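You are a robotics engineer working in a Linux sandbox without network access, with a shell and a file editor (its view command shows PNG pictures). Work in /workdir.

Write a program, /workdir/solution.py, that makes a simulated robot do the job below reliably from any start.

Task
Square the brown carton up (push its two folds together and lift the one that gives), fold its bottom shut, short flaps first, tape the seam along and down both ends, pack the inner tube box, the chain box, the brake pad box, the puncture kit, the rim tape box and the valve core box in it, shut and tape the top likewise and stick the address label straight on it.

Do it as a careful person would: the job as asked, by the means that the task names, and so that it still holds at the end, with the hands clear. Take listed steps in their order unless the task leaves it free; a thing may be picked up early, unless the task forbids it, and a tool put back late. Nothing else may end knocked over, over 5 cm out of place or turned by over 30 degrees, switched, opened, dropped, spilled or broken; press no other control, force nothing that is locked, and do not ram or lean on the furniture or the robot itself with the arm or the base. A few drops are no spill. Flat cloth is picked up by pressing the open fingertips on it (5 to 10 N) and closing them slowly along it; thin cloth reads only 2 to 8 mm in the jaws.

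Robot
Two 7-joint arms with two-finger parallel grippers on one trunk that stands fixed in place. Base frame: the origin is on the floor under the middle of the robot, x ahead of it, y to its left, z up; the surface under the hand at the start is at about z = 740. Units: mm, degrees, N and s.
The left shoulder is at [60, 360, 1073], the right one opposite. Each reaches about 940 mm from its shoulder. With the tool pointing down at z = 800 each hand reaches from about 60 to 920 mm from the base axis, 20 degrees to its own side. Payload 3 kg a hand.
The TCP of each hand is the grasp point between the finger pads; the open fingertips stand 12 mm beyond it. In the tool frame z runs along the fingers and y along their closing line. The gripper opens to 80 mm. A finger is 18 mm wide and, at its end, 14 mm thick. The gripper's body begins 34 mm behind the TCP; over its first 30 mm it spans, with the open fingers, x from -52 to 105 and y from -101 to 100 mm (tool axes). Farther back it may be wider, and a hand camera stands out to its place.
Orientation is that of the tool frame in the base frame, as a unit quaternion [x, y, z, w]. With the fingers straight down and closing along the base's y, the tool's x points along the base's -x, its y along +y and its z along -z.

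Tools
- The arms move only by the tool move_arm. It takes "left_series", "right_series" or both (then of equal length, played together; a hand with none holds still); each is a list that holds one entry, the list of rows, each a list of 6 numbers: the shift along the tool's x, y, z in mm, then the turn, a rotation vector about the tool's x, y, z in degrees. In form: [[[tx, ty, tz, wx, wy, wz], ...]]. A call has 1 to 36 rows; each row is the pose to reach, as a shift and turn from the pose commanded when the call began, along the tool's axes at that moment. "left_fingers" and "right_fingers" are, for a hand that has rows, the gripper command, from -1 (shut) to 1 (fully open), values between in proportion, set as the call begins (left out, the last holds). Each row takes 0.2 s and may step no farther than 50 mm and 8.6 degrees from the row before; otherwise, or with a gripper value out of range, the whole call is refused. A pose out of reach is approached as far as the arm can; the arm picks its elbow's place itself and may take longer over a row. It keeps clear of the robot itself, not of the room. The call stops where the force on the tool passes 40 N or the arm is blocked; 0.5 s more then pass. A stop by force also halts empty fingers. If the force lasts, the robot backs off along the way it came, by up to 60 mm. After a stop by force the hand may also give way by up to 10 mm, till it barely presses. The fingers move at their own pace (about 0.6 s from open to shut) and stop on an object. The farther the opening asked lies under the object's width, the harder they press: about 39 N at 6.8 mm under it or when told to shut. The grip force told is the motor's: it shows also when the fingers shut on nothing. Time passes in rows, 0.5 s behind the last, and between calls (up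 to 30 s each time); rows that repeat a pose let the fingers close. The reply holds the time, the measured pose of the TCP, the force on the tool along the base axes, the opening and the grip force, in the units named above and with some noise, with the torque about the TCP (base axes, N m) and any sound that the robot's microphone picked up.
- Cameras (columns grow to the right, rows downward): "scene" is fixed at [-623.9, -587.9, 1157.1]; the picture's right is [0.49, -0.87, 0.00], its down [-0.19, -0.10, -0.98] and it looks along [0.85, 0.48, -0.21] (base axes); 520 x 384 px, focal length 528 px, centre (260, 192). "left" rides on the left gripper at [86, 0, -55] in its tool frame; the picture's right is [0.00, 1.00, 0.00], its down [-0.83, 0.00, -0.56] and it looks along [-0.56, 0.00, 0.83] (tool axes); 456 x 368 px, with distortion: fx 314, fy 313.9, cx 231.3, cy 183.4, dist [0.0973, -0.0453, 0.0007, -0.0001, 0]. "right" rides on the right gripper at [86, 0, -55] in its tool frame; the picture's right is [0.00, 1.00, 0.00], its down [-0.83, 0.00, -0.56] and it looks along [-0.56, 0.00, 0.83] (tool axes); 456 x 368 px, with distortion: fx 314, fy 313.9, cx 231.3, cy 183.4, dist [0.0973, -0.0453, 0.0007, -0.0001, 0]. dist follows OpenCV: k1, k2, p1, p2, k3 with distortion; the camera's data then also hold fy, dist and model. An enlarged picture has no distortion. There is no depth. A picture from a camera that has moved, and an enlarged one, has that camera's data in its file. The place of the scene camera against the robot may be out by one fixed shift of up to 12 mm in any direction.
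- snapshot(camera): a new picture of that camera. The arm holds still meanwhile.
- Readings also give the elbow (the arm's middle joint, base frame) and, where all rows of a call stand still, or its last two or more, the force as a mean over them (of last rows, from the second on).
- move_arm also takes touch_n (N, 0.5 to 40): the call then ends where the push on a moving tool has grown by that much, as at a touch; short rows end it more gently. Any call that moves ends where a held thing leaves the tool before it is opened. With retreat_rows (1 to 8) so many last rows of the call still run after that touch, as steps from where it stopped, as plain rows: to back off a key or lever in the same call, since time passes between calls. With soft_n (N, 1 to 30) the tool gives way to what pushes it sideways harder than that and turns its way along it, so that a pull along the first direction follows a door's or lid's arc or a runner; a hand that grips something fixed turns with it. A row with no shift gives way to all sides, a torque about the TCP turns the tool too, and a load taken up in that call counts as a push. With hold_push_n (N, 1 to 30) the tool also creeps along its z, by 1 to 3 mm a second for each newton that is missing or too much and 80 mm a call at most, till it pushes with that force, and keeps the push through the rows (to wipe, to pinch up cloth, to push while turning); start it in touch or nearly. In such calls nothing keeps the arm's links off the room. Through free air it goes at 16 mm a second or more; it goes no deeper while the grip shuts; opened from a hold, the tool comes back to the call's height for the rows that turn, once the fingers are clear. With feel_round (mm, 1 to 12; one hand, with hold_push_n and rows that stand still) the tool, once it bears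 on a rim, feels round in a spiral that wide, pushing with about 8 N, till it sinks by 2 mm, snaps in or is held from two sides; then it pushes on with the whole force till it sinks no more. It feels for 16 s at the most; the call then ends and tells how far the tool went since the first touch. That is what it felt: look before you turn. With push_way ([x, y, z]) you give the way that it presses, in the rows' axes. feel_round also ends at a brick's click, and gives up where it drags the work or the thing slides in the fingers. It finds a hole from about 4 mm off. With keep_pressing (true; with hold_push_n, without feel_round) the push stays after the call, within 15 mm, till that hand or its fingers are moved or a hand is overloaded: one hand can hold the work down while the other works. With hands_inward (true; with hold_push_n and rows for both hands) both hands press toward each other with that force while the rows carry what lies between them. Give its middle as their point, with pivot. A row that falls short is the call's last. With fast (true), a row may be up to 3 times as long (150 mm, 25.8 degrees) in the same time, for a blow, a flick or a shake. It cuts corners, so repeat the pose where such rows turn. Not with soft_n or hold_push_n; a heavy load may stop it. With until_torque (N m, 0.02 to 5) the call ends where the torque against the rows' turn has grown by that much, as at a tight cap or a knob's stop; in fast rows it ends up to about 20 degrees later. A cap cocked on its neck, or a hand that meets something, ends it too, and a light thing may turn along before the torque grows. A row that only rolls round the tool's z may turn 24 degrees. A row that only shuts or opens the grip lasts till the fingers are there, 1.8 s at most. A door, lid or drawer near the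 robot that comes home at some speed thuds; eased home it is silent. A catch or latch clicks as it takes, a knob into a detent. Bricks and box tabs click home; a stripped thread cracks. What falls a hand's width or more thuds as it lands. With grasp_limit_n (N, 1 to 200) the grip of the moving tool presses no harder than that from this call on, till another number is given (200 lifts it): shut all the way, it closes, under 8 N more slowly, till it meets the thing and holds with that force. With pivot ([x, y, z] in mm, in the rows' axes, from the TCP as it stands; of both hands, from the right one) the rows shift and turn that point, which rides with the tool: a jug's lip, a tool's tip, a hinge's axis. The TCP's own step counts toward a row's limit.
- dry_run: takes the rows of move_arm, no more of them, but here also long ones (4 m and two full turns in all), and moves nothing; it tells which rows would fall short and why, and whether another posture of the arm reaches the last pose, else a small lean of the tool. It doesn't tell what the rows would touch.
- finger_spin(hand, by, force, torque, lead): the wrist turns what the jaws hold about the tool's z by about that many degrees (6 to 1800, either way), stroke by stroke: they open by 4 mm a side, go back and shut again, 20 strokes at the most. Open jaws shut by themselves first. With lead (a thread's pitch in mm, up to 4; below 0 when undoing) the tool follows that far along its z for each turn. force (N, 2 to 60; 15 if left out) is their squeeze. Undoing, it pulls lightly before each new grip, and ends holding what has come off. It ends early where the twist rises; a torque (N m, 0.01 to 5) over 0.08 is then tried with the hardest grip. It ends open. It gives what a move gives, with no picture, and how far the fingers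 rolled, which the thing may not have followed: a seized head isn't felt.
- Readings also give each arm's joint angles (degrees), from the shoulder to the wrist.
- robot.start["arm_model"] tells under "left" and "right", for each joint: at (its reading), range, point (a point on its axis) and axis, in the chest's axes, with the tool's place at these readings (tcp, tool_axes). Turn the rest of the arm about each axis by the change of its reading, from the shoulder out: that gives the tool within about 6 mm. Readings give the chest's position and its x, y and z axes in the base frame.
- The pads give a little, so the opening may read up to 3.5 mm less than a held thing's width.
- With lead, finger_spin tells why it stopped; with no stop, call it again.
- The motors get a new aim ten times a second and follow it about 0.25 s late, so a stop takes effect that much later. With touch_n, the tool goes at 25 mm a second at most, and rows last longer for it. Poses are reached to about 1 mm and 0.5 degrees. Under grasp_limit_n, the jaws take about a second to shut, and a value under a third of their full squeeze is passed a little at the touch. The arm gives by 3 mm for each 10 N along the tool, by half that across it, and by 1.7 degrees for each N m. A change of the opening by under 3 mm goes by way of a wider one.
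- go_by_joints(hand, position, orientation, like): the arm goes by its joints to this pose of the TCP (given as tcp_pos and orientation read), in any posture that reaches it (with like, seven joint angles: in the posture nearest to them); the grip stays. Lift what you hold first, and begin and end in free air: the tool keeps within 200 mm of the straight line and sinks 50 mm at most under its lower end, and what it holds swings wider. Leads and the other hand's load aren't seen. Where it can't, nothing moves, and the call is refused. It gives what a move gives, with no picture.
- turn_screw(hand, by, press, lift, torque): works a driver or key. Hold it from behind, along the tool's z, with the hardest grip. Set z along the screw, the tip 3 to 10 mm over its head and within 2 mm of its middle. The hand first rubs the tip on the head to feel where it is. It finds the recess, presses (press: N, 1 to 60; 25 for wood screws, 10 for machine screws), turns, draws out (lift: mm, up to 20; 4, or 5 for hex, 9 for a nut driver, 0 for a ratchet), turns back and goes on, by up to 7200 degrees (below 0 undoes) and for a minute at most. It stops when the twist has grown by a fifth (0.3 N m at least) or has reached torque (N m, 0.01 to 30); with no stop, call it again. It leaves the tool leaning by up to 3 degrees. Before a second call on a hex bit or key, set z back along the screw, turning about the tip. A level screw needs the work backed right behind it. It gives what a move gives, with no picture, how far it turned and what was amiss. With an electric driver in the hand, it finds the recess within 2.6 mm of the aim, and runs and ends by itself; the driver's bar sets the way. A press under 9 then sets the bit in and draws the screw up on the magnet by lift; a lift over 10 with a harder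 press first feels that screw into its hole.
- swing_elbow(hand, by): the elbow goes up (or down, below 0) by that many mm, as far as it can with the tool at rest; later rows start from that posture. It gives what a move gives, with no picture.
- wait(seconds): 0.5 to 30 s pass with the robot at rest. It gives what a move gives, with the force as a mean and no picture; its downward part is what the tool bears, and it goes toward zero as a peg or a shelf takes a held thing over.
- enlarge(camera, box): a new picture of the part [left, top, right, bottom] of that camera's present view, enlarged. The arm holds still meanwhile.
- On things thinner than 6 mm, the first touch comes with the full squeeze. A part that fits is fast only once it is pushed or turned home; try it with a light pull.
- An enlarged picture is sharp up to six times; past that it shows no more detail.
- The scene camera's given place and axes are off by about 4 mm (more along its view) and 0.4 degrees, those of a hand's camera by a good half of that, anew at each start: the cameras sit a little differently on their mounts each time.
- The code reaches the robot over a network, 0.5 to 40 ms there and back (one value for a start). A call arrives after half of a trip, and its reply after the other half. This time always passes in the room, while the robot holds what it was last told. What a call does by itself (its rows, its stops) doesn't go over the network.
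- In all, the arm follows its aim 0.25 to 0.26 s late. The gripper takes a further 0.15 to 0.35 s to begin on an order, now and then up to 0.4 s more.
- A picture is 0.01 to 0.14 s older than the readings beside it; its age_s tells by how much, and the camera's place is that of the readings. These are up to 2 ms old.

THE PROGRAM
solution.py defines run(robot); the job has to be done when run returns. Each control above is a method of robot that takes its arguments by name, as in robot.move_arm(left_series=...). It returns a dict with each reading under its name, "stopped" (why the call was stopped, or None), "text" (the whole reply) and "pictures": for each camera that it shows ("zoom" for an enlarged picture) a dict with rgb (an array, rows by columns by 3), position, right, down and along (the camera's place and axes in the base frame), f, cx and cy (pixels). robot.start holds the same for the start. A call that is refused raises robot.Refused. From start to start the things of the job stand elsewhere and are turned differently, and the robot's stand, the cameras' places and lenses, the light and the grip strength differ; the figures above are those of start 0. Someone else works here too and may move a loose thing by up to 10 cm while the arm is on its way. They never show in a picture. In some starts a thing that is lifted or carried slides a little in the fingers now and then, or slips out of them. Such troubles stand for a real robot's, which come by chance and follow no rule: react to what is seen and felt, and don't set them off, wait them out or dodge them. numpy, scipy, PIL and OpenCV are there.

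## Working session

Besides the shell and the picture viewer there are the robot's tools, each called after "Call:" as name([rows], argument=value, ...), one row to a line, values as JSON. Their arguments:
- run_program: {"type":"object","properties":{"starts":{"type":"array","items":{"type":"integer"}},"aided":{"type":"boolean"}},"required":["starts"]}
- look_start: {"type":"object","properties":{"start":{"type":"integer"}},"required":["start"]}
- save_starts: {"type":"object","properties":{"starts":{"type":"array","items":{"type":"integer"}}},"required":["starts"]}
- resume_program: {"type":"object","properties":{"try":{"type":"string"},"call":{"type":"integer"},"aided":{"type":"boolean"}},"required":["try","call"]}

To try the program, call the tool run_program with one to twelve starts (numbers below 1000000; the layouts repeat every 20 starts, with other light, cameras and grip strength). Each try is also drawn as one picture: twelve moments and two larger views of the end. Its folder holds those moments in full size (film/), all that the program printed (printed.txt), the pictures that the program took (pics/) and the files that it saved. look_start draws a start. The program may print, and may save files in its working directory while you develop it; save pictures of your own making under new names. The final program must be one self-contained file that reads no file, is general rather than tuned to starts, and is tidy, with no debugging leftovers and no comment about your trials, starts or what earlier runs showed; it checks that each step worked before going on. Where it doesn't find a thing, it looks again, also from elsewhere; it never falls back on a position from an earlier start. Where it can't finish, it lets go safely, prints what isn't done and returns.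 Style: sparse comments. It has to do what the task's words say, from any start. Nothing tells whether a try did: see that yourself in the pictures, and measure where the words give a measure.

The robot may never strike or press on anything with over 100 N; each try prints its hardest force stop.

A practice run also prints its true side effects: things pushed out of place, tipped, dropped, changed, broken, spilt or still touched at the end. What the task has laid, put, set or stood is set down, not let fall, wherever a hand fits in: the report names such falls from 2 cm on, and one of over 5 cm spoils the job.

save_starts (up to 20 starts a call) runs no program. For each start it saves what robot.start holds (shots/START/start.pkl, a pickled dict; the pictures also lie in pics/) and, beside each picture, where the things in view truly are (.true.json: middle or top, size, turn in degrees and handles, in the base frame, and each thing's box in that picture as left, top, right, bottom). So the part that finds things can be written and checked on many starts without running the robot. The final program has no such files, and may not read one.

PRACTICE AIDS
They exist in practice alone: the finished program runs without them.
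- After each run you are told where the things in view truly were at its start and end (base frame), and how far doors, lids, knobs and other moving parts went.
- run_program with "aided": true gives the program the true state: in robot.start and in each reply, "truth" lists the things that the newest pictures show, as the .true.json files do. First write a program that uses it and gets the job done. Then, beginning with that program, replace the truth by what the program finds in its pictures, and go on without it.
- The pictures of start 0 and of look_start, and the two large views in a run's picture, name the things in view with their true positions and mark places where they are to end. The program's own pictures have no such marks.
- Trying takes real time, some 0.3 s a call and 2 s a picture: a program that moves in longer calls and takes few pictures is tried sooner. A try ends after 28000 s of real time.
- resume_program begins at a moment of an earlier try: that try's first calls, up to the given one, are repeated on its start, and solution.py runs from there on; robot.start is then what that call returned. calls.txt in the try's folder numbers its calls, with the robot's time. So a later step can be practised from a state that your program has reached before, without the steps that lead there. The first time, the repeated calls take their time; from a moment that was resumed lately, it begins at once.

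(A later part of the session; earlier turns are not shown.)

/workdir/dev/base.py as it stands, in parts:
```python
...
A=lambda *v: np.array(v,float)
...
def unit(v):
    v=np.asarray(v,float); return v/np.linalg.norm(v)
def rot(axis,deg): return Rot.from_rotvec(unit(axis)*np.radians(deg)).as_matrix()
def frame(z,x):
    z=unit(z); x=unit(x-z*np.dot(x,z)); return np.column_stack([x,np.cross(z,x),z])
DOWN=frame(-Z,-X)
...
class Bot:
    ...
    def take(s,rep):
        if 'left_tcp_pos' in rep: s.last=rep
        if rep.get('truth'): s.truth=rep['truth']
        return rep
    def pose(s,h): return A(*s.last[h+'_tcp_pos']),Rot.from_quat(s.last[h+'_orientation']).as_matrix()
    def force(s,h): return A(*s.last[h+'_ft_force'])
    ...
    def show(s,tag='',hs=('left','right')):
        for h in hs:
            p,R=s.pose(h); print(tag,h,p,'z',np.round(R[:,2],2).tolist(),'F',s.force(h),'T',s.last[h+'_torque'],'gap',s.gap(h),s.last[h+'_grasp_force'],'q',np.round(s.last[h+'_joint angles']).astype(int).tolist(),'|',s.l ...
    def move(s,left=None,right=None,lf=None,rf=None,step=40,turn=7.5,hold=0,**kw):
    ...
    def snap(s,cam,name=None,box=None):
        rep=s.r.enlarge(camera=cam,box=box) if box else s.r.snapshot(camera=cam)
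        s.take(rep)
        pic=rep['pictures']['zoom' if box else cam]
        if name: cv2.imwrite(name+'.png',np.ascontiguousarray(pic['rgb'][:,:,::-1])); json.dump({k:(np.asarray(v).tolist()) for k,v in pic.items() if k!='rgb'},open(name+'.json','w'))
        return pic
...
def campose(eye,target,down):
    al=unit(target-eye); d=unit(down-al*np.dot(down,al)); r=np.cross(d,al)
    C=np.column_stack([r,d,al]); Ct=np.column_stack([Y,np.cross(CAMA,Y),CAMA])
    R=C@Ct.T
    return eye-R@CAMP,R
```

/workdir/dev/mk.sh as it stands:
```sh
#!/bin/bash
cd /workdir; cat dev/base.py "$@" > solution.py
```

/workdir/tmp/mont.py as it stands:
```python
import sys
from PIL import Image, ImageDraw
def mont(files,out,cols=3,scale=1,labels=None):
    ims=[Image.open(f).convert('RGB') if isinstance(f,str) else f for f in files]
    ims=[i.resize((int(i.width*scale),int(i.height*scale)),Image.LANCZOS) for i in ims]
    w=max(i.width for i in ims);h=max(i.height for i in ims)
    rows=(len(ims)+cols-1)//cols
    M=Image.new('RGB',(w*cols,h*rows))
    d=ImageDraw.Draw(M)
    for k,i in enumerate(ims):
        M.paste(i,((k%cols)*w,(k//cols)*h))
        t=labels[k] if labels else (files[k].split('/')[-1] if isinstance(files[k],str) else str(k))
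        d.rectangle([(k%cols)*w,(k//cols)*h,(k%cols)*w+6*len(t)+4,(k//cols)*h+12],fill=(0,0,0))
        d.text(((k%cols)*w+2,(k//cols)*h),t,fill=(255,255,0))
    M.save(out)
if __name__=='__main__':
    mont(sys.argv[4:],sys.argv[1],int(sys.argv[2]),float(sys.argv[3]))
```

View /workdir/tmp/m.png

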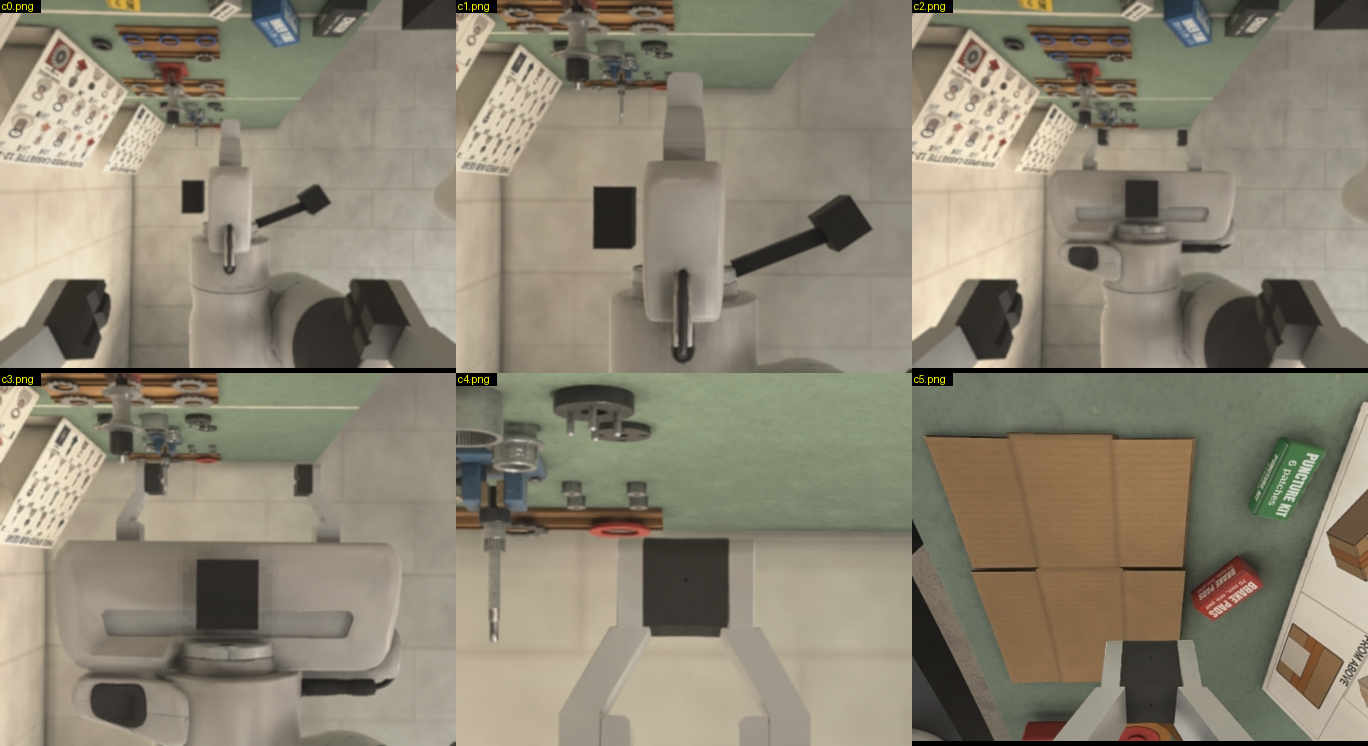

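View /workdir/runs/005_start2/film.png

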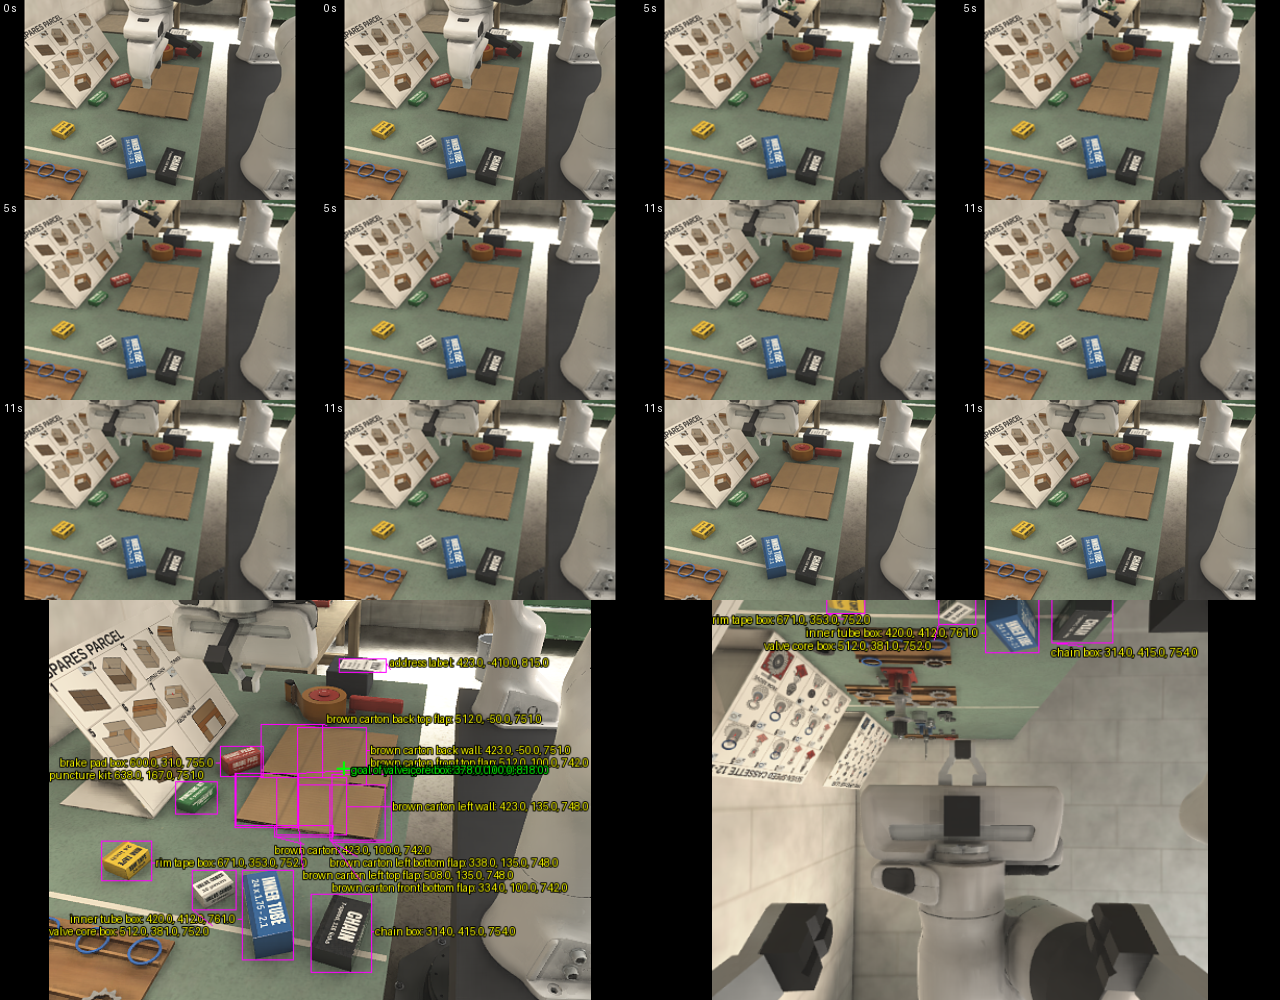

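```bash
cd /workdir; cat >> dev/base.py <<'E'
def tr(b,*keys,cam='scene',name=None):
    b.snap(cam,name)
    o=[]
    for t in b.truth:
        n=t['name']
        if n=='brown carton': o.append('C%s y%s t%s'%(t['centre'],t['yaw'],t['tilt']))
        elif 'now' in t: o.append('%s=%g'%(''.join(w[0] for w in n.split()[2:]),t['now']))
        elif any(k in n for k in keys): o.append('%s%s y%s t%s'%(n,t.get('centre'),t.get('yaw'),t.get('tilt')))
    print('   ',' '.join(sorted(o)))
def FF(b,tag=''):
    print(tag,'L',b.pose('left')[0],b.force('left'),'R',b.pose('right')[0],b.force('right'))
def tip(p,R): return (A(*p)-12*R[:,2],R)
E
cat > dev/e1.py <<'E'
def run(robot):
    b=Bot(robot)
    RL=frame(-Z,Y); RR=frame(-Z,-X)
    b.move(left=tip((423,226,850),RL),right=tip((423,-178,850),RR),lf=0,rf=0)
    b.move(left=tip((423,226,742),RL),right=tip((423,-178,742),RR),step=20)
    FF(b)
    b.move(left=tip((423,219,742),RL),right=tip((423,-173,742),RR),step=3,hold=3); FF(b); tr(b)
    for a in (4,8,12,16,20,30,40,50,60):
        y=-10-150*np.cos(np.radians(a)); z=742+150*np.sin(np.radians(a))
        b.move(right=tip((423,y-14+3,z-6),RR),step=5,hold=4); FF(b,a); tr(b,name='s%d'%a)
    b.move(right=tip((423,-178,900),RR),step=10,hold=4); FF(b); tr(b)
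    b.take(robot.wait(seconds=10)); tr(b)
E
dev/mk.sh dev/e1.py
```

```text
(no output)
```

Call:
run_program(starts=[2], aided=true)

```text
start 2: the program ran to its end; ended at 40 s after 26 calls; force stops 1, the hardest at 40 N; side effects: none; picture: runs/006_start2/film.png
truly, at the start (base frame, mm): brown carton middle [423.0, 100.0, 742.0], turned -90.0 degrees; inner tube box middle [420.0, 412.0, 761.0], turned 117.0 degrees; brown carton inside top [378.0, 100.0, 818.0], turned -90.0 degrees; chain box middle [314.0, 415.0, 754.0], turned 84.0 degrees; brake pad box middle [600.0, 31.0, 755.0], turned -131.0 degrees; puncture kit middle [638.0, 167.0, 751.0], turned -103.0 degrees; rim tape box middle [671.0, 353.0, 752.0], turned 77.0 degrees; valve core box middle [512.0, 381.0, 752.0], turned -127.0 degrees; address label middle [423.0, -410.0, 815.0], turned -90.0 degrees; brown carton back top flap middle [512.0, -50.0, 751.0], turned to 0.0 degrees (shut 90.0, open 0.0); brown carton back wall middle [423.0, -50.0, 751.0], turned to 178.0 degrees (shut 90.0, open 0.0); brown carton back bottom flap middle [334.0, -50.0, 751.0], turned to 0.0 degrees (shut 90.0, open 0.0); brown carton front top flap middle [512.0, 100.0, 742.0], turned to 0.0 degrees (shut 90.0, open 0.0); red tape gun middle [452.0, -254.0, 769.0], turned 0.0 degrees; brown carton left top flap middle [508.0, 135.0, 748.0], turned to 0.0 degrees (shut 90.0, open 0.0); brown carton left wall middle [423.0, 135.0, 748.0], turned to 2.0 degrees (shut 90.0, open 0.0)
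truly, at the end (base frame, mm): brown carton middle [423.0, 96.0, 742.0], turned -91.0 degrees; inner tube box middle [420.0, 412.0, 761.0], turned 117.0 degrees; chain box middle [314.0, 415.0, 754.0], turned 84.0 degrees; brake pad box middle [600.0, 31.0, 755.0], turned -131.0 degrees; puncture kit middle [638.0, 167.0, 751.0], turned -103.0 degrees; rim tape box middle [671.0, 353.0, 752.0], turned 77.0 degrees; valve core box middle [512.0, 381.0, 752.0], turned -127.0 degrees; address label middle [423.0, -410.0, 815.0], turned -90.0 degrees; brown carton left wall middle [424.0, 135.0, 766.0], turned to 15.6 degrees (shut 90.0, open 0.0); brown carton left bottom flap middle [339.0, 135.0, 766.0], turned to 0.0 degrees (shut 90.0, open 0.0); brown carton left top flap middle [508.0, 134.0, 766.0], turned to 0.0 degrees (shut 90.0, open 0.0); brown carton front bottom flap middle [334.0, 97.0, 742.0], turned to -0.0 degrees (shut 90.0, open 0.0); brown carton front top flap middle [512.0, 95.0, 742.0], turned to 0.4 degrees (shut 90.0, open 0.0); red tape gun middle [452.0, -252.0, 769.0], turned -1.0 degrees; brown carton right wall middle [421.0, -87.0, 762.0], turned to 15.6 degrees (shut 90.0, open 0.0); brown carton back wall middle [422.0, -48.0, 786.0], turned to 164.4 degrees (shut 90.0, open 0.0)
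truly, parts that move: brown carton back top flap turns from 90 (shut) to 0 (open) degrees: 0 at the start, 0 to 0 on the way, 0 at the end; brown carton back wall turns from 90 (shut) to 0 (open) degrees: 178 at the start, 122.9 to 178 on the way, 164.4 at the end; brown carton back bottom flap turns from 90 (shut) to 0 (open) degrees: 0 at the start, 0 to 0 on the way, 0 at the end; brown carton front top flap turns from 90 (shut) to 0 (open) degrees: 0 at the start, 0 to 0.4 on the way, 0.4 at the end; brown carton left top flap turns from 90 (shut) to 0 (open) degrees: 0 at the start, 0 to 0 on the way, 0 at the end; brown carton left wall turns from 90 (shut) to 0 (open) degrees: 2 at the start, 2 to 57.2 on the way, 15.6 at the end; brown carton left bottom flap turns from 90 (shut) to 0 (open) degrees: 0 at the start, 0 to 0 on the way, 0 at the end; brown carton front bottom flap turns from 90 (shut) to 0 (open) degrees: 0 at the start, 0 to 0 on the way, -0 at the end
STOP stopped in row 6 (right hand): the force on the tool passed its limit at 40 N (the readings are from after the stop); the commanded pose is now the measured one
 L [421.6 226.5 759.2] [ 0.4 -0.4  0.9] R [ 424.4 -177.2  759.6] [-0.2 -0.5 -0.9]
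 L [422.8 219.3 753.8] [0.3 0.6 0.2] R [ 424.  -173.6  758.8] [ 0.3 -3.2 11.5]
    C[423.0, 100.0, 742.0] y-90.0 t0 bbf=0 btf=0 bw=178 fbf=0 ftf=0 lbf=0 ltf=0 lw=2
4 L [423.1 219.8 753.6] [ 0.1  3.4 -0.2] R [ 422.8 -172.6  759.4] [ 1.9 -5.5  3.1]
    C[423.0, 101.0, 742.0] y-90.0 t0 bbf=0 btf=0 bw=178 fbf=0 ftf=0 lbf=0 ltf=0 lw=2
8 L [423.  220.1 753.5] [-0.1  4.9 -0.7] R [ 422.4 -172.1  768.2] [-0.1 -4.3 -0.6]
    C[423.0, 101.0, 745.0] y-90.0 t1 bbf=0 btf=0 bw=178 fbf=0 ftf=0 lbf=0 ltf=0 lw=2
12 L [422.6 220.6 753.3] [0.1 6.3 0.2] R [ 421.4 -170.5  778.5] [-0.7 -5.7  0.8]
    C[422.0, 102.0, 748.0] y-90.0 t3 bbf=0 btf=0 bw=178 fbf=0 ftf=0 lbf=0 ltf=0 lw=2
16 L [422.8 221.9 753.7] [ 0.6  8.9 -0.1] R [ 422.6 -168.3  789.1] [-0.6 -8.  -0.8]
    C[423.0, 103.0, 751.0] y-90.0 t5 bbf=0 btf=0 bw=178 fbf=0 ftf=0 lbf=0 ltf=0 lw=2
20 L [422.7 222.5 753.5] [-0.3 10.8  1.1] R [ 422.3 -166.2  799. ] [  1.1 -11.8   0.3]
    C[423.0, 104.0, 754.0] y-90.0 t6 bbf=0 btf=0 bw=178 fbf=0 ftf=0 lbf=0 ltf=0 lw=2.1
30 L [422.7 225.6 753.4] [ 0.2 19.6  2.1] R [ 422.2 -158.5  822.9] [ -0.8 -20.9   2.8]
    C[423.0, 108.0, 761.0] y-90.0 t10 bbf=0 btf=0 bw=177.9 fbf=0 ftf=0 lbf=0 ltf=0 lw=2.1
40 L [422.5 221.7 753.2] [0.  9.3 0.3] R [ 423.  -139.7  845.3] [ 0.  -9.1  3.7]
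    C[423.0, 102.0, 742.0] y-90.0 t0 bw=142.4 fbf=0 ftf=0.4 lbf=0 ltf=0 lw=37.6 rbf=-0
50 L [422.3 222.1 752.9] [-0.3 10.8  0.2] R [ 423.8 -121.3  865.9] [ -1.5 -10.1   7.2]
    C[423.0, 102.0, 742.0] y-90.0 t0 btf=0 bw=131.8 fbf=0 ftf=0.4 lbf=0 ltf=0 lw=48.2 rbf=-0
60 L [423.3 225.2 755.4] [-1.9 21.   4.6] R [ 424.1 -103.   879.7] [  0.  -19.3   7.8]
    C[423.0, 101.0, 742.0] y-90.0 t0 btf=0 bw=122.9 fbf=0 ftf=0.4 lbf=0 ltf=0 lw=57.2 rbf=-0
 L [422.7 218.9 753.6] [ 0.1 -0.2 -0.3] R [ 422.6 -179.   913.9] [0.5 0.4 1. ]
    C[423.0, 96.0, 742.0] y-91.0 t0 btf=0 bw=164.4 fbf=-0 ftf=0.4 lbf=0 ltf=0 lw=15.6
    C[423.0, 96.0, 742.0] y-91.0 t0 btf=0 bw=164.4 fbf=-0 ftf=0.4 lbf=0 ltf=0 lw=15.6
```

```bash
cd /workdir/runs/006_start2; python3 - <<'E'
import sys; sys.path.insert(0,'/workdir/tmp')
from mont import mont
from PIL import Image
ims=[Image.open(f's{k}.png').crop((150,20,450,300)) for k in (4,30,50,60)]
mont(ims,'/workdir/tmp/m.png',4,1.2)
E
cat calls.txt | head -30
```

```text
1 3.1 s move_arm
2 5.0 s move_arm
3 7.0 s move_arm
4 7.0 s snapshot
5 8.7 s move_arm
6 8.7 s snapshot
7 10.7 s move_arm
8 10.7 s snapshot
9 12.6 s move_arm
10 12.6 s snapshot
11 14.6 s move_arm
12 14.6 s snapshot
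13 16.5 s move_arm
14 16.5 s snapshot
15 19.1 s move_arm
16 19.1 s snapshot
17 21.6 s move_arm
18 21.6 s snapshot
19 24.2 s move_arm
20 24.2 s snapshot
21 26.8 s move_arm
22 26.8 s snapshot
23 29.9 s move_arm
24 29.9 s snapshot
25 40.4 s wait
26 40.5 s snapshot
```

View /workdir/tmp/m.png

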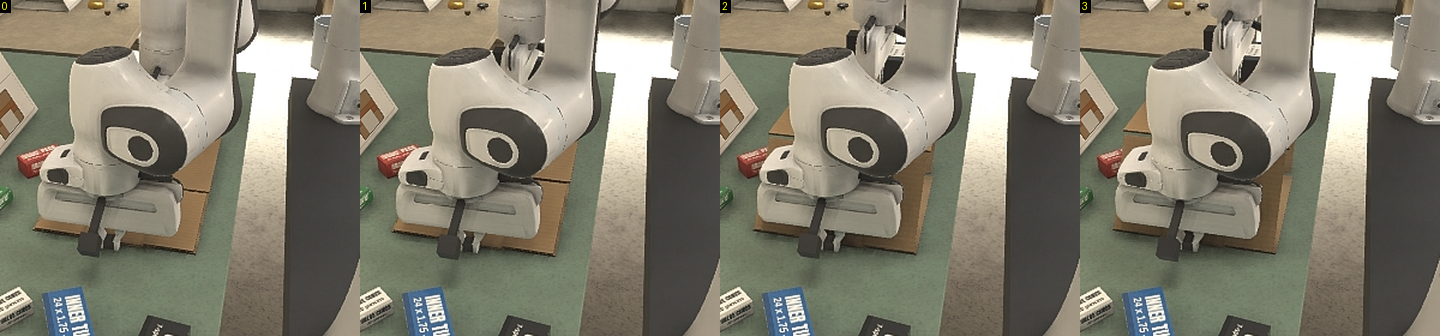

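```bash
cd /workdir; cat > dev/vis.py <<'E'
def cam_axes(pic): return A(*pic['position']),np.column_stack([pic['right'],pic['down'],pic['along']])
def intrinsics(pic):
    return np.array([[pic['f'],0,pic['cx']],[0,pic.get('fy',pic['f']),pic['cy']],[0,0,1.]]),np.array(pic.get('dist',[0]*5),float)
def project(pic,P):
    c,R=cam_axes(pic); K,D=intrinsics(pic)
    Q=(np.asarray(P,float).reshape(-1,3)-c)@R
    n=Q[:,:2]/np.maximum(Q[:,2:],1e-3); r2=np.minimum((n**2).sum(1,keepdims=True),1.3)
    x,y=n[:,:1],n[:,1:]
    n=n*(1+D[0]*r2+D[1]*r2**2+D[4]*r2**3)+np.hstack([2*D[2]*x*y+D[3]*(r2+2*x*x),D[2]*(r2+2*y*y)+2*D[3]*x*y])*(r2<1.3)
    return (n*[K[0,0],K[1,1]]+K[:2,2]).reshape(np.shape(P)[:-1]+(2,))
def rays(pic,uv):
    c,R=cam_axes(pic); K,D=intrinsics(pic)
    n=cv2.undistortPoints(np.asarray(uv,float).reshape(-1,1,2),K,D).reshape(-1,2)
    d=np.c_[n,np.ones(len(n))]@R.T
    return c,d/np.linalg.norm(d,axis=1,keepdims=True)
def on_plane(pic,uv,p0,n=Z):
    c,d=rays(pic,uv)
    if np.isscalar(p0): p0=A(0,0,p0)
    return c+d*(((p0-c)@n)/(d@n))[:,None]
def ortho(pic,origin,u,v,nu,nv,res=1.):
    a,b=np.meshgrid(np.arange(nu)*res,np.arange(nv)*res)
    uv=project(pic,origin+a[...,None]*u+b[...,None]*v).astype(np.float32)
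    return cv2.remap(np.ascontiguousarray(pic['rgb']),uv[...,0],uv[...,1],cv2.INTER_LINEAR)
E
cat > tmp/h.py <<'E'
import sys; sys.path.insert(0,'/workdir/tmp')
exec(open('/workdir/dev/base.py').read()); exec(open('/workdir/dev/vis.py').read())
from mont import mont
from PIL import Image
def load(p):
    d=json.load(open(p+'.json')); d['rgb']=np.array(Image.open(p+'.png').convert('RGB')); return d
def tri(obs):
    M=np.zeros((3,3));r=np.zeros(3)
    for pic,uv in obs:
        c,d=rays(pic,[uv]); d=d[0]; P=np.eye(3)-np.outer(d,d); M+=P; r+=P@c
    return np.linalg.solve(M,r)
def grid(img,x0,y0,res,step=20):
    img=img.copy(); h,w=img.shape[:2]
    for x in range(int(np.ceil(x0/step))*step,int(x0+w*res),step):
        u=int((x-x0)/res); cv2.line(img,(u,0),(u,h),(0,255,255),1); cv2.putText(img,str(x),(u+2,10),0,.35,(255,255,0))
    for y in range(int(np.ceil(y0/step))*step,int(y0+h*res),step):
        u=int((y-y0)/res); cv2.line(img,(0,u),(w,u),(0,255,255),1); cv2.putText(img,str(y),(2,u-2),0,.35,(255,255,0))
    return img
E
python3 - <<'E'
exec(open('/workdir/tmp/h.py').read())
c1=load('runs/004_start2/c1'); c3=load('runs/004_start2/c3'); c0=load('runs/003_start2/c0'); d0=load('runs/003_start2/d0')
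s=1.3
f=lambda x,y,ox,oy:((x-ox)/s,(y-oy)/s)
print('roller',tri([(c1,f(737,168,592,0)),(c3,f(1038,910,592,484))]))
print('bladetip',tri([(c1,f(818,361,592,0)),(c3,f(982,815,592,484))]))
print('bladeroot',tri([(c1,f(879,290,592,0)),(c3,f(930,855,592,484))]))
print('handle top corners',tri([(c0,(408,549-373)),(d0,(1319-912,412-373))]),tri([(c0,(408,528-373)),(d0,(1297-912,412-373))]),tri([(c0,(252,549-373)),(d0,(1317-912,565-373))]))
print('roller edge',on_plane(c1,[f(648,168,592,0),f(826,168,592,0),f(737,81,592,0),f(737,257,592,0)],796))
o=[grid(ortho(load('runs/003_start2/c1'),A(290,-330,z),X,Y,1100,500,.3),290,-330,.3) for z in (796,)]
o+=[grid(ortho(load('runs/003_start2/c1'),A(290,-330,z),X,Y,1100,500,.3),290,-330,.3) for z in (743,)]
Image.fromarray(np.vstack(o)).save('tmp/m.png')
E
```

```text
roller [ 591.8 -301.8  798.3]
bladetip [ 581.2 -276.8  797.8]
bladeroot [ 573.2 -286.   797.7]
handle top corners [ 300.6 -259.8  773. ] [ 300.1 -277.8  772.4] [ 431.9 -259.5  771. ]
roller edge [[ 605.1 -301.8  796. ]
 [ 581.7 -301.9  796. ]
 [ 593.4 -313.2  796. ]
 [ 593.4 -290.2  796. ]]
```

View /workdir/tmp/m.png

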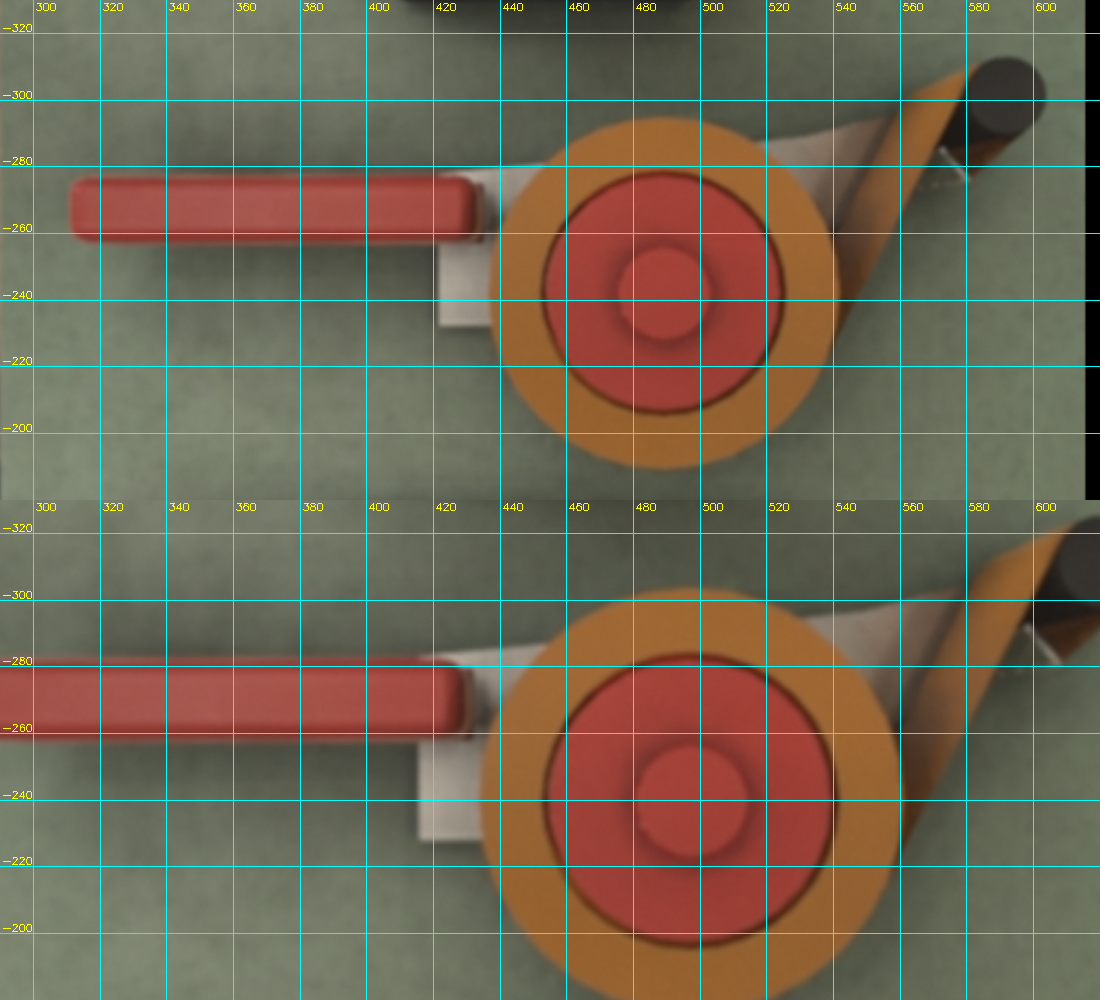

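```bash
cd /workdir; cat >> dev/base.py <<'E'
def mul(a,b): return a[0]+a[1]@b[0],a[1]@b[1]
def inv(a): return -a[1].T@a[0],a[1].T
def gunR(travel,lean):
    a=-Z*np.cos(np.radians(lean))-travel*np.sin(np.radians(lean)); b=-travel*np.cos(np.radians(lean))+Z*np.sin(np.radians(lean))
    return np.column_stack([a,b,np.cross(a,b)])
def gun_grip(al=22):
    z=A(np.sin(np.radians(al)),0,-np.cos(np.radians(al)))
    return (A(-182,31.5,3),frame(z,X))
E
cat > dev/e1.py <<'E'
def run(robot):
    b=Bot(robot)
    G=(A(592,-302,770),np.eye(3)); GT=gun_grip()
    p,R=mul(G,GT)
    b.move(right=[(A(450,-150,1000),rot(Z,100)@DOWN),(p+100*Z,R)],left=(A(450,330,1050),DOWN),rf=50); b.show(hs=['right'])
    b.move(right=(p,R),step=15); b.show(hs=['right'])
    b.move(rf=0,hold=5); b.show(hs=['right'])
    b.move(right=(p+120*Z,R),step=15,hold=4); b.show(hs=['right']); tr(b,'gun')
    T=lambda p,lean: mul((A(*p),gunR(Y,lean)),GT)
    q=T((423,-100,850),0)
    b.move(right=[(A(430,-200,1050),rot(R[:,2],80)@R),q],turn=5); b.show(hs=['right']); tr(b,'gun',name='s0')
    b.move(left=campose(A(620,170,930),A(423,-60,770),Z)); b.show()
    b.snap('left','a0')
E
dev/mk.sh dev/e1.py
```

```text
(no output)
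```

Call:
run_program(starts=[2], aided=true)

```text
start 2: the program ran to its end; ended at 27 s after 11 calls; force stops 1, the hardest at 40 N; side effects: tape gun is still touched; picture: runs/007_start2/film.png
truly, at the start (base frame, mm): brown carton middle [423.0, 100.0, 742.0], turned -90.0 degrees; inner tube box middle [420.0, 412.0, 761.0], turned 117.0 degrees; brown carton inside top [378.0, 100.0, 818.0], turned -90.0 degrees; chain box middle [314.0, 415.0, 754.0], turned 84.0 degrees; brake pad box middle [600.0, 31.0, 755.0], turned -131.0 degrees; puncture kit middle [638.0, 167.0, 751.0], turned -103.0 degrees; rim tape box middle [671.0, 353.0, 752.0], turned 77.0 degrees; valve core box middle [512.0, 381.0, 752.0], turned -127.0 degrees; address label middle [423.0, -410.0, 815.0], turned -90.0 degrees; brown carton back top flap middle [512.0, -50.0, 751.0], turned to 0.0 degrees (shut 90.0, open 0.0); brown carton back wall middle [423.0, -50.0, 751.0], turned to 178.0 degrees (shut 90.0, open 0.0); brown carton back bottom flap middle [334.0, -50.0, 751.0], turned to 0.0 degrees (shut 90.0, open 0.0); brown carton front top flap middle [512.0, 100.0, 742.0], turned to 0.0 degrees (shut 90.0, open 0.0); red tape gun middle [452.0, -254.0, 769.0], turned 0.0 degrees; brown carton left top flap middle [508.0, 135.0, 748.0], turned to 0.0 degrees (shut 90.0, open 0.0); brown carton left wall middle [423.0, 135.0, 748.0], turned to 2.0 degrees (shut 90.0, open 0.0)
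truly, at the end (base frame, mm): brown carton middle [423.0, 100.0, 742.0], turned -90.0 degrees; inner tube box middle [420.0, 412.0, 761.0], turned 117.0 degrees; brown carton inside top [378.0, 100.0, 818.0], turned -90.0 degrees; chain box middle [314.0, 415.0, 754.0], turned 84.0 degrees; brake pad box middle [600.0, 31.0, 755.0], turned -131.0 degrees; puncture kit middle [638.0, 167.0, 751.0], turned -103.0 degrees; rim tape box middle [671.0, 353.0, 752.0], turned 77.0 degrees; valve core box middle [512.0, 381.0, 752.0], turned -127.0 degrees; address label middle [423.0, -410.0, 815.0], turned -90.0 degrees; red tape gun middle [436.0, -151.0, 992.0], turned -141.0 degrees; brown carton left top flap middle [508.0, 135.0, 748.0], turned to 0.0 degrees (shut 90.0, open 0.0); brown carton front top flap middle [512.0, 100.0, 742.0], turned to 0.0 degrees (shut 90.0, open 0.0); brown carton left wall middle [423.0, 135.0, 748.0], turned to 2.0 degrees (shut 90.0, open 0.0); brown carton back top flap middle [512.0, -50.0, 751.0], turned to 0.0 degrees (shut 90.0, open 0.0); leaflet middle [787.0, 25.0, 873.0], turned -90.0 degrees; brown carton back wall middle [423.0, -50.0, 751.0], turned to 178.0 degrees (shut 90.0, open 0.0)
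truly, parts that move: brown carton back top flap turns from 90 (shut) to 0 (open) degrees: 0 at the start, 0 to 0 on the way, 0 at the end; brown carton back wall turns from 90 (shut) to 0 (open) degrees: 178 at the start, 178 to 178 on the way, 178 at the end; brown carton back bottom flap turns from 90 (shut) to 0 (open) degrees: 0 at the start, 0 to 0 on the way, 0 at the end; brown carton front top flap turns from 90 (shut) to 0 (open) degrees: 0 at the start, 0 to 0 on the way, 0 at the end; brown carton left top flap turns from 90 (shut) to 0 (open) degrees: 0 at the start, 0 to 0 on the way, 0 at the end; brown carton left wall turns from 90 (shut) to 0 (open) degrees: 2 at the start, 2 to 2 on the way, 2 at the end; brown carton left bottom flap turns from 90 (shut) to 0 (open) degrees: 0 at the start, 0 to 0 on the way, 0 at the end
 right [ 410.6 -271.2  872.1] z [0.37, 0.0, -0.93] F [0.2 0.2 0.6] T [0.01, -0.01, 0.0] gap 49.8 0.1 q [4, -4, -4, 162, -97, 0, -83] | None
STOP stopped in row 7 (right hand): the force on the tool passed its limit at 40 N (the readings are from after the stop); the commanded pose is now the measured one
 right [ 410.  -271.   785.8] z [0.37, -0.0, -0.93] F [ 0.3 -0.4 -0.5] T [-0.01, 0.02, -0.03] gap 49.8 0.0 q [0, 16, 7, 149, -143, 8, -31] | stopped in row 7 (right hand): the force on the tool passed its limit at 40 N (the readings are from after the stop); the commanded pose is now the measured one
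 right [ 410.4 -271.4  786.2] z [0.37, -0.0, -0.93] F [0.3 0.7 0. ] T [-0.05, 0.18, 0.01] gap 21.7 38.9 q [0, 16, 7, 149, -143, 8, -31] | None
 right [ 409.7 -270.2  890.2] z [0.38, 0.01, -0.93] F [-0.4 -0.4 -3.5] T [-0.07, 0.28, -0.06] gap 21.7 38.9 q [6, -9, -5, 167, -77, 1, -102] | None
    C[423.0, 100.0, 742.0] y-90.0 t0 bbf=0 btf=0 bw=178 ltf=0 lw=2 red tape gun[451.0, -253.0, 874.0] y0.0 t1
 right [ 418.7 -133.6 1032.7] z [0.92, 0.02, -0.38] F [-0.8 -0.1 -4.9] T [0.1, 0.09, 0.0] gap 21.7 39.2 q [96, -48, -55, 168, -122, 72, 119] | None
    C[423.0, 100.0, 742.0] y-90.0 t0 bbf=0 btf=0 bw=178 ltf=0 lw=2 red tape gun[435.0, -151.0, 992.0] y-137.0 t89
 left [554.6  91.8 921.6] z [-0.31, -0.35, -0.88] F [-0.3  0.4  0.7] T [0.02, -0.06, -0.01] gap 80.3 0.0 q [19, 19, 3, 116, 30, 58, -128] | None
 right [ 419.  -133.5 1033.2] z [0.92, 0.02, -0.38] F [-1.2  1.  -3.9] T [0.09, 0.11, -0.04] gap 21.7 38.6 q [96, -48, -55, 167, -122, 72, 119] | None
```

```bash
cd /workdir; cat > dev/kin.py <<'E'
def skew(a): return np.array([[0,-a[2],a[1]],[a[2],0,-a[0]],[-a[1],a[0],0]])
class Arm:
    def __init__(s,start,h):
        m=start['arm_model'][h]; c=A(*start['chest position'])
        s.at=A(*m['at']); s.lo,s.hi=np.array(m['range']).T
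        s.pt=np.array(m['point'])+c; s.ax=np.array([unit(a) for a in m['axis']])
        s.K=[skew(a) for a in s.ax]; s.K2=[k@k for k in s.K]
        s.tcp=A(*m['tcp'])+c; T=np.array(m['tool_axes']); s.R=frame(T[2],T[0])
    def fk(s,q):
        R=np.eye(3); t=np.zeros(3); P=[]; W=[]
        for i,a in enumerate(np.radians(q-s.at)):
            P.append(R@s.pt[i]+t); W.append(R@s.ax[i])
            R=R@(np.eye(3)+np.sin(a)*s.K[i]+(1-np.cos(a))*s.K2[i]); t=P[-1]-R@s.pt[i]
        return R@s.tcp+t,R@s.R,np.array(P),np.array(W)
    def ik(s,pose,q,n=60,pull=.15):
        q=np.array(q,float); mid=(s.lo+s.hi)/2; half=(s.hi-s.lo)/2
        for k in range(n):
            p,R,P,W=s.fk(q)
            e=np.r_[(pose[0]-p)/300,Rot.from_matrix(pose[1]@R.T).as_rotvec()]
            J=np.vstack([np.cross(W,p-P).T/300,W.T])
            Ji=J.T@np.linalg.inv(J@J.T+1e-3*np.eye(6))
            u=(q-mid)/half
            g=-pull*(u**5+A(0,0,.5,0,0,0,0)*u)*(k<n-8)
            d=Ji@e+g-Ji@(J@g)
            d*=min(1,.35/np.abs(d).max())
            q=np.clip(q+np.degrees(d),s.lo+1,s.hi-1)
            if np.abs(d).max()<2e-3 and np.abs(e).max()<3e-3: break
        return q,np.linalg.norm(e)*300
    def margin(s,q): return min((q-s.lo).min(),(s.hi-q).min())
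    def solve(s,pose):
        d=pose[0]-pose[1][:,2]*207-s.pt[0]; az=np.degrees(np.arctan2(d[1],d[0]))*s.ax[0][2]
        out=[]
        for q5 in (0,-90,90):
            for q7 in (-150,-45,60):
                q,e=s.ik(pose,A(az,0,0,110,q5,60,q7))
                if e<3 and not any(np.abs(q-o).max()<15 for o in out): out.append(q)
        return sorted(out,key=lambda q:-s.margin(q))
E
cat >> tmp/h.py <<'E'
exec(open('/workdir/dev/kin.py').read())
import pickle
ST=lambda i: pickle.load(open(f'/workdir/shots/{i}/start.pkl','rb'))
ARM={h:Arm(ST(2),h) for h in('left','right')}
def sol(h,pose,tag='',n=3): print(tag,[(np.round(q).astype(int).tolist(),int(ARM[h].margin(q))) for q in ARM[h].solve(pose)[:n]])
def az(a): return A(np.cos(np.radians(a)),np.sin(np.radians(a)),0)
E
sed -i 's#cat dev/base.py#cat dev/base.py dev/vis.py dev/kin.py#' dev/mk.sh
python3 - <<'E'
exec(open('/workdir/tmp/h.py').read())
print(ARM['right'].fk(A(96, -48, -55, 168, -122, 72, 119))[:2])
G=(A(592,-302,770),np.eye(3))
for al in (0,12):
  GT=gun_grip(al)
  sol('right',mul(G,GT),'grasp front')
  sol('right',mul(mul(G,GT),(0*X,rot(Z,180))),'grasp rear')
  for a in (90,130,-90):
    for s,lean,z in ((-122,-20,810),(0,10,865),(122,50,810)):
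        sol('right',mul((A(423,30,z)+az(a)*s,gunR(az(a),lean)),GT),(al,a,s),2)
E
```

```text
(array([ 417.5, -136.7, 1027. ]), array([[-0.4, -0. ,  0.9],
       [-0. ,  1. ,  0. ],
       [-0.9, -0. , -0.4]]))
grasp front [([0, 16, 8, 160, -24, 5, -148], 14)]
grasp rear [([44, 17, -20, 158, 44, 8, -18], 16), ([25, 15, -6, 160, 18, 5, 1], 13), ([9, 15, 3, 160, -9, 4, 21], 13)]
(0, 90, -122) [([35, -10, 12, 172, -132, 77, -171], 1)]
(0, 90, 0) [([135, 72, -69, 128, 112, -30, -31], 3)]
(0, 90, 122) [([80, 43, -7, 95, -98, 77, 89], 29)]
(0, 130, -122) [([16, 7, 1, 150, 155, 69, -151], 8)]
(0, 130, 0) []
(0, 130, 122) [([62, 20, 20, 135, -138, 75, 108], 10), ([156, 82, -81, 124, -123, 14, -199], 7)]
(0, -90, -122) []
(0, -90, 0) [([24, 47, 9, 73, 46, 136, -145], 42)]
(0, -90, 122) [([-36, 62, 58, 99, 1, 125, -181], 28), ([64, 70, -66, 91, 29, 150, 93], 25)]
grasp front [([34, 23, -5, 144, 131, -5, 78], 28), ([-4, 20, 6, 149, -112, 2, -68], 24), ([37, 20, -24, 165, -19, -16, -147], 9)]
grasp rear [([45, 23, -14, 147, 117, -1, -84], 26), ([-32, 22, 31, 152, -107, 11, 102], 17), ([1, 22, 26, 161, 51, -18, -27], 13)]
(12, 90, -122) [([20, -20, 20, 171, -139, 53, -172], 2), ([-25, -97, 115, 160, 163, 15, -28], 1)]
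(12, 90, 0) [([-44, -69, 101, 118, 152, -24, -80], 8), ([132, 56, -67, 124, 119, -32, -49], 1)]
(12, 90, 122) [([83, 45, -11, 88, -82, 76, 81], 37), ([72, 45, 5, 88, -90, 83, 82], 37)]
(12, 130, -122) [([16, 3, 2, 147, 147, 52, -143], 17)]
(12, 130, 0) [([126, -63, -82, 153, -159, 58, 97], 4), ([29, -12, 20, 147, -163, 35, -198], 1)]
(12, 130, 122) [([72, 19, 11, 131, -122, 67, 102], 17), ([151, 92, -70, 112, 134, -12, -84], 7)]
(12, -90, -122) []
(12, -90, 0) [([27, 39, 6, 79, 41, 128, -150], 51)]
(12, -90, 122) [([-40, 52, 57, 106, 4, 114, -186], 22), ([66, 70, -72, 97, 40, 149, 99], 19)]
```

```bash
cd /workdir; cat >> dev/kin.py <<'E'
def go(b,h,pose,like=None):
    arm=Arm(b.r.start,h)
    if like is None: q=arm.solve(pose)[0]
    else: q=arm.ik(pose,A(*like))[0]
    rep=b.take(b.r.go_by_joints(hand=h,position=[float(v) for v in pose[0]],orientation=[float(v) for v in Rot.from_matrix(pose[1]).as_quat()],like=[float(v) for v in q]))
    b.cmd[h]=pose if not rep['stopped'] else b.pose(h)
    if rep['stopped']: print('GO',rep['stopped'])
    return rep
E
python3 - <<'E'
exec(open('/workdir/tmp/h.py').read())
GT=gun_grip(10)
for a in (180,200,-90):
    for s,lean,z in ((-60,20,765),(60,20,765),(60,-50,790)):
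        sol('right',mul((A(450,30,z)+az(a)*s,gunR(az(a),lean)),GT),(a,s),3)
E
cat > dev/e1.py <<'E'
def run(robot):
    b=Bot(robot)
    G=(A(592,-302,770),np.eye(3)); GT=gun_grip(10)
    p,R=mul(G,GT)
    b.move(left=(A(450,400,1050),DOWN),rf=50)
    go(b,'right',(p+100*Z,R),like=[0,16,8,160,-24,5,-148]); b.show(hs=['right'])
    b.move(right=(p,R),step=15); b.show(hs=['right'])
    b.move(rf=0,hold=5); b.show(hs=['right'])
    b.move(right=(p+230*Z,R),step=15,hold=4); b.show(hs=['right']); tr(b,'gun')
    T=lambda p,lean: mul((A(*p),gunR(-Y,lean)),GT)
    q=T((423,30,850),20)
    go(b,'right',q,like=[24,47,9,73,46,136,-145]); b.show(hs=['right']); tr(b,'gun',name='s0')
    go(b,'left',campose(A(300,130,920),A(423,0,790),Z)); b.show()
    b.snap('left','a0')
E
dev/mk.sh dev/e1.py
```

```text
(180, -60) [([24, 15, 4, 136, 114, 66, -175], 34), ([-41, 88, 71, 113, -154, -16, 34], 10), ([130, -89, -100, 144, 10, -7, -127], 10)]
(180, 60) [([40, 3, -2, 154, 126, 66, -181], 20), ([132, -84, -111, 160, -22, -26, -101], 6), ([-42, 75, 62, 157, -45, -31, -77], 2)]
(180, 60) [([13, 36, 9, 115, 96, 73, -102], 58)]
(200, -60) [([58, 27, -36, 126, 101, 90, -166], 42), ([19, 22, 6, 126, 91, 76, -168], 41)]
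(200, 60) [([27, 8, -1, 147, 95, 77, -175], 26), ([122, -69, -97, 152, 43, 19, -153], 21), ([119, -83, -104, 155, -1, 13, -122], 15)]
(200, 60) [([16, 45, 8, 99, 78, 84, -93], 53), ([147, -86, -109, 104, 9, 48, -61], 13)]
(-90, -60) [([25, 57, 10, 65, 39, 124, -159], 42)]
(-90, 60) [([9, 47, 18, 85, 26, 121, -168], 41)]
(-90, 60) []
```

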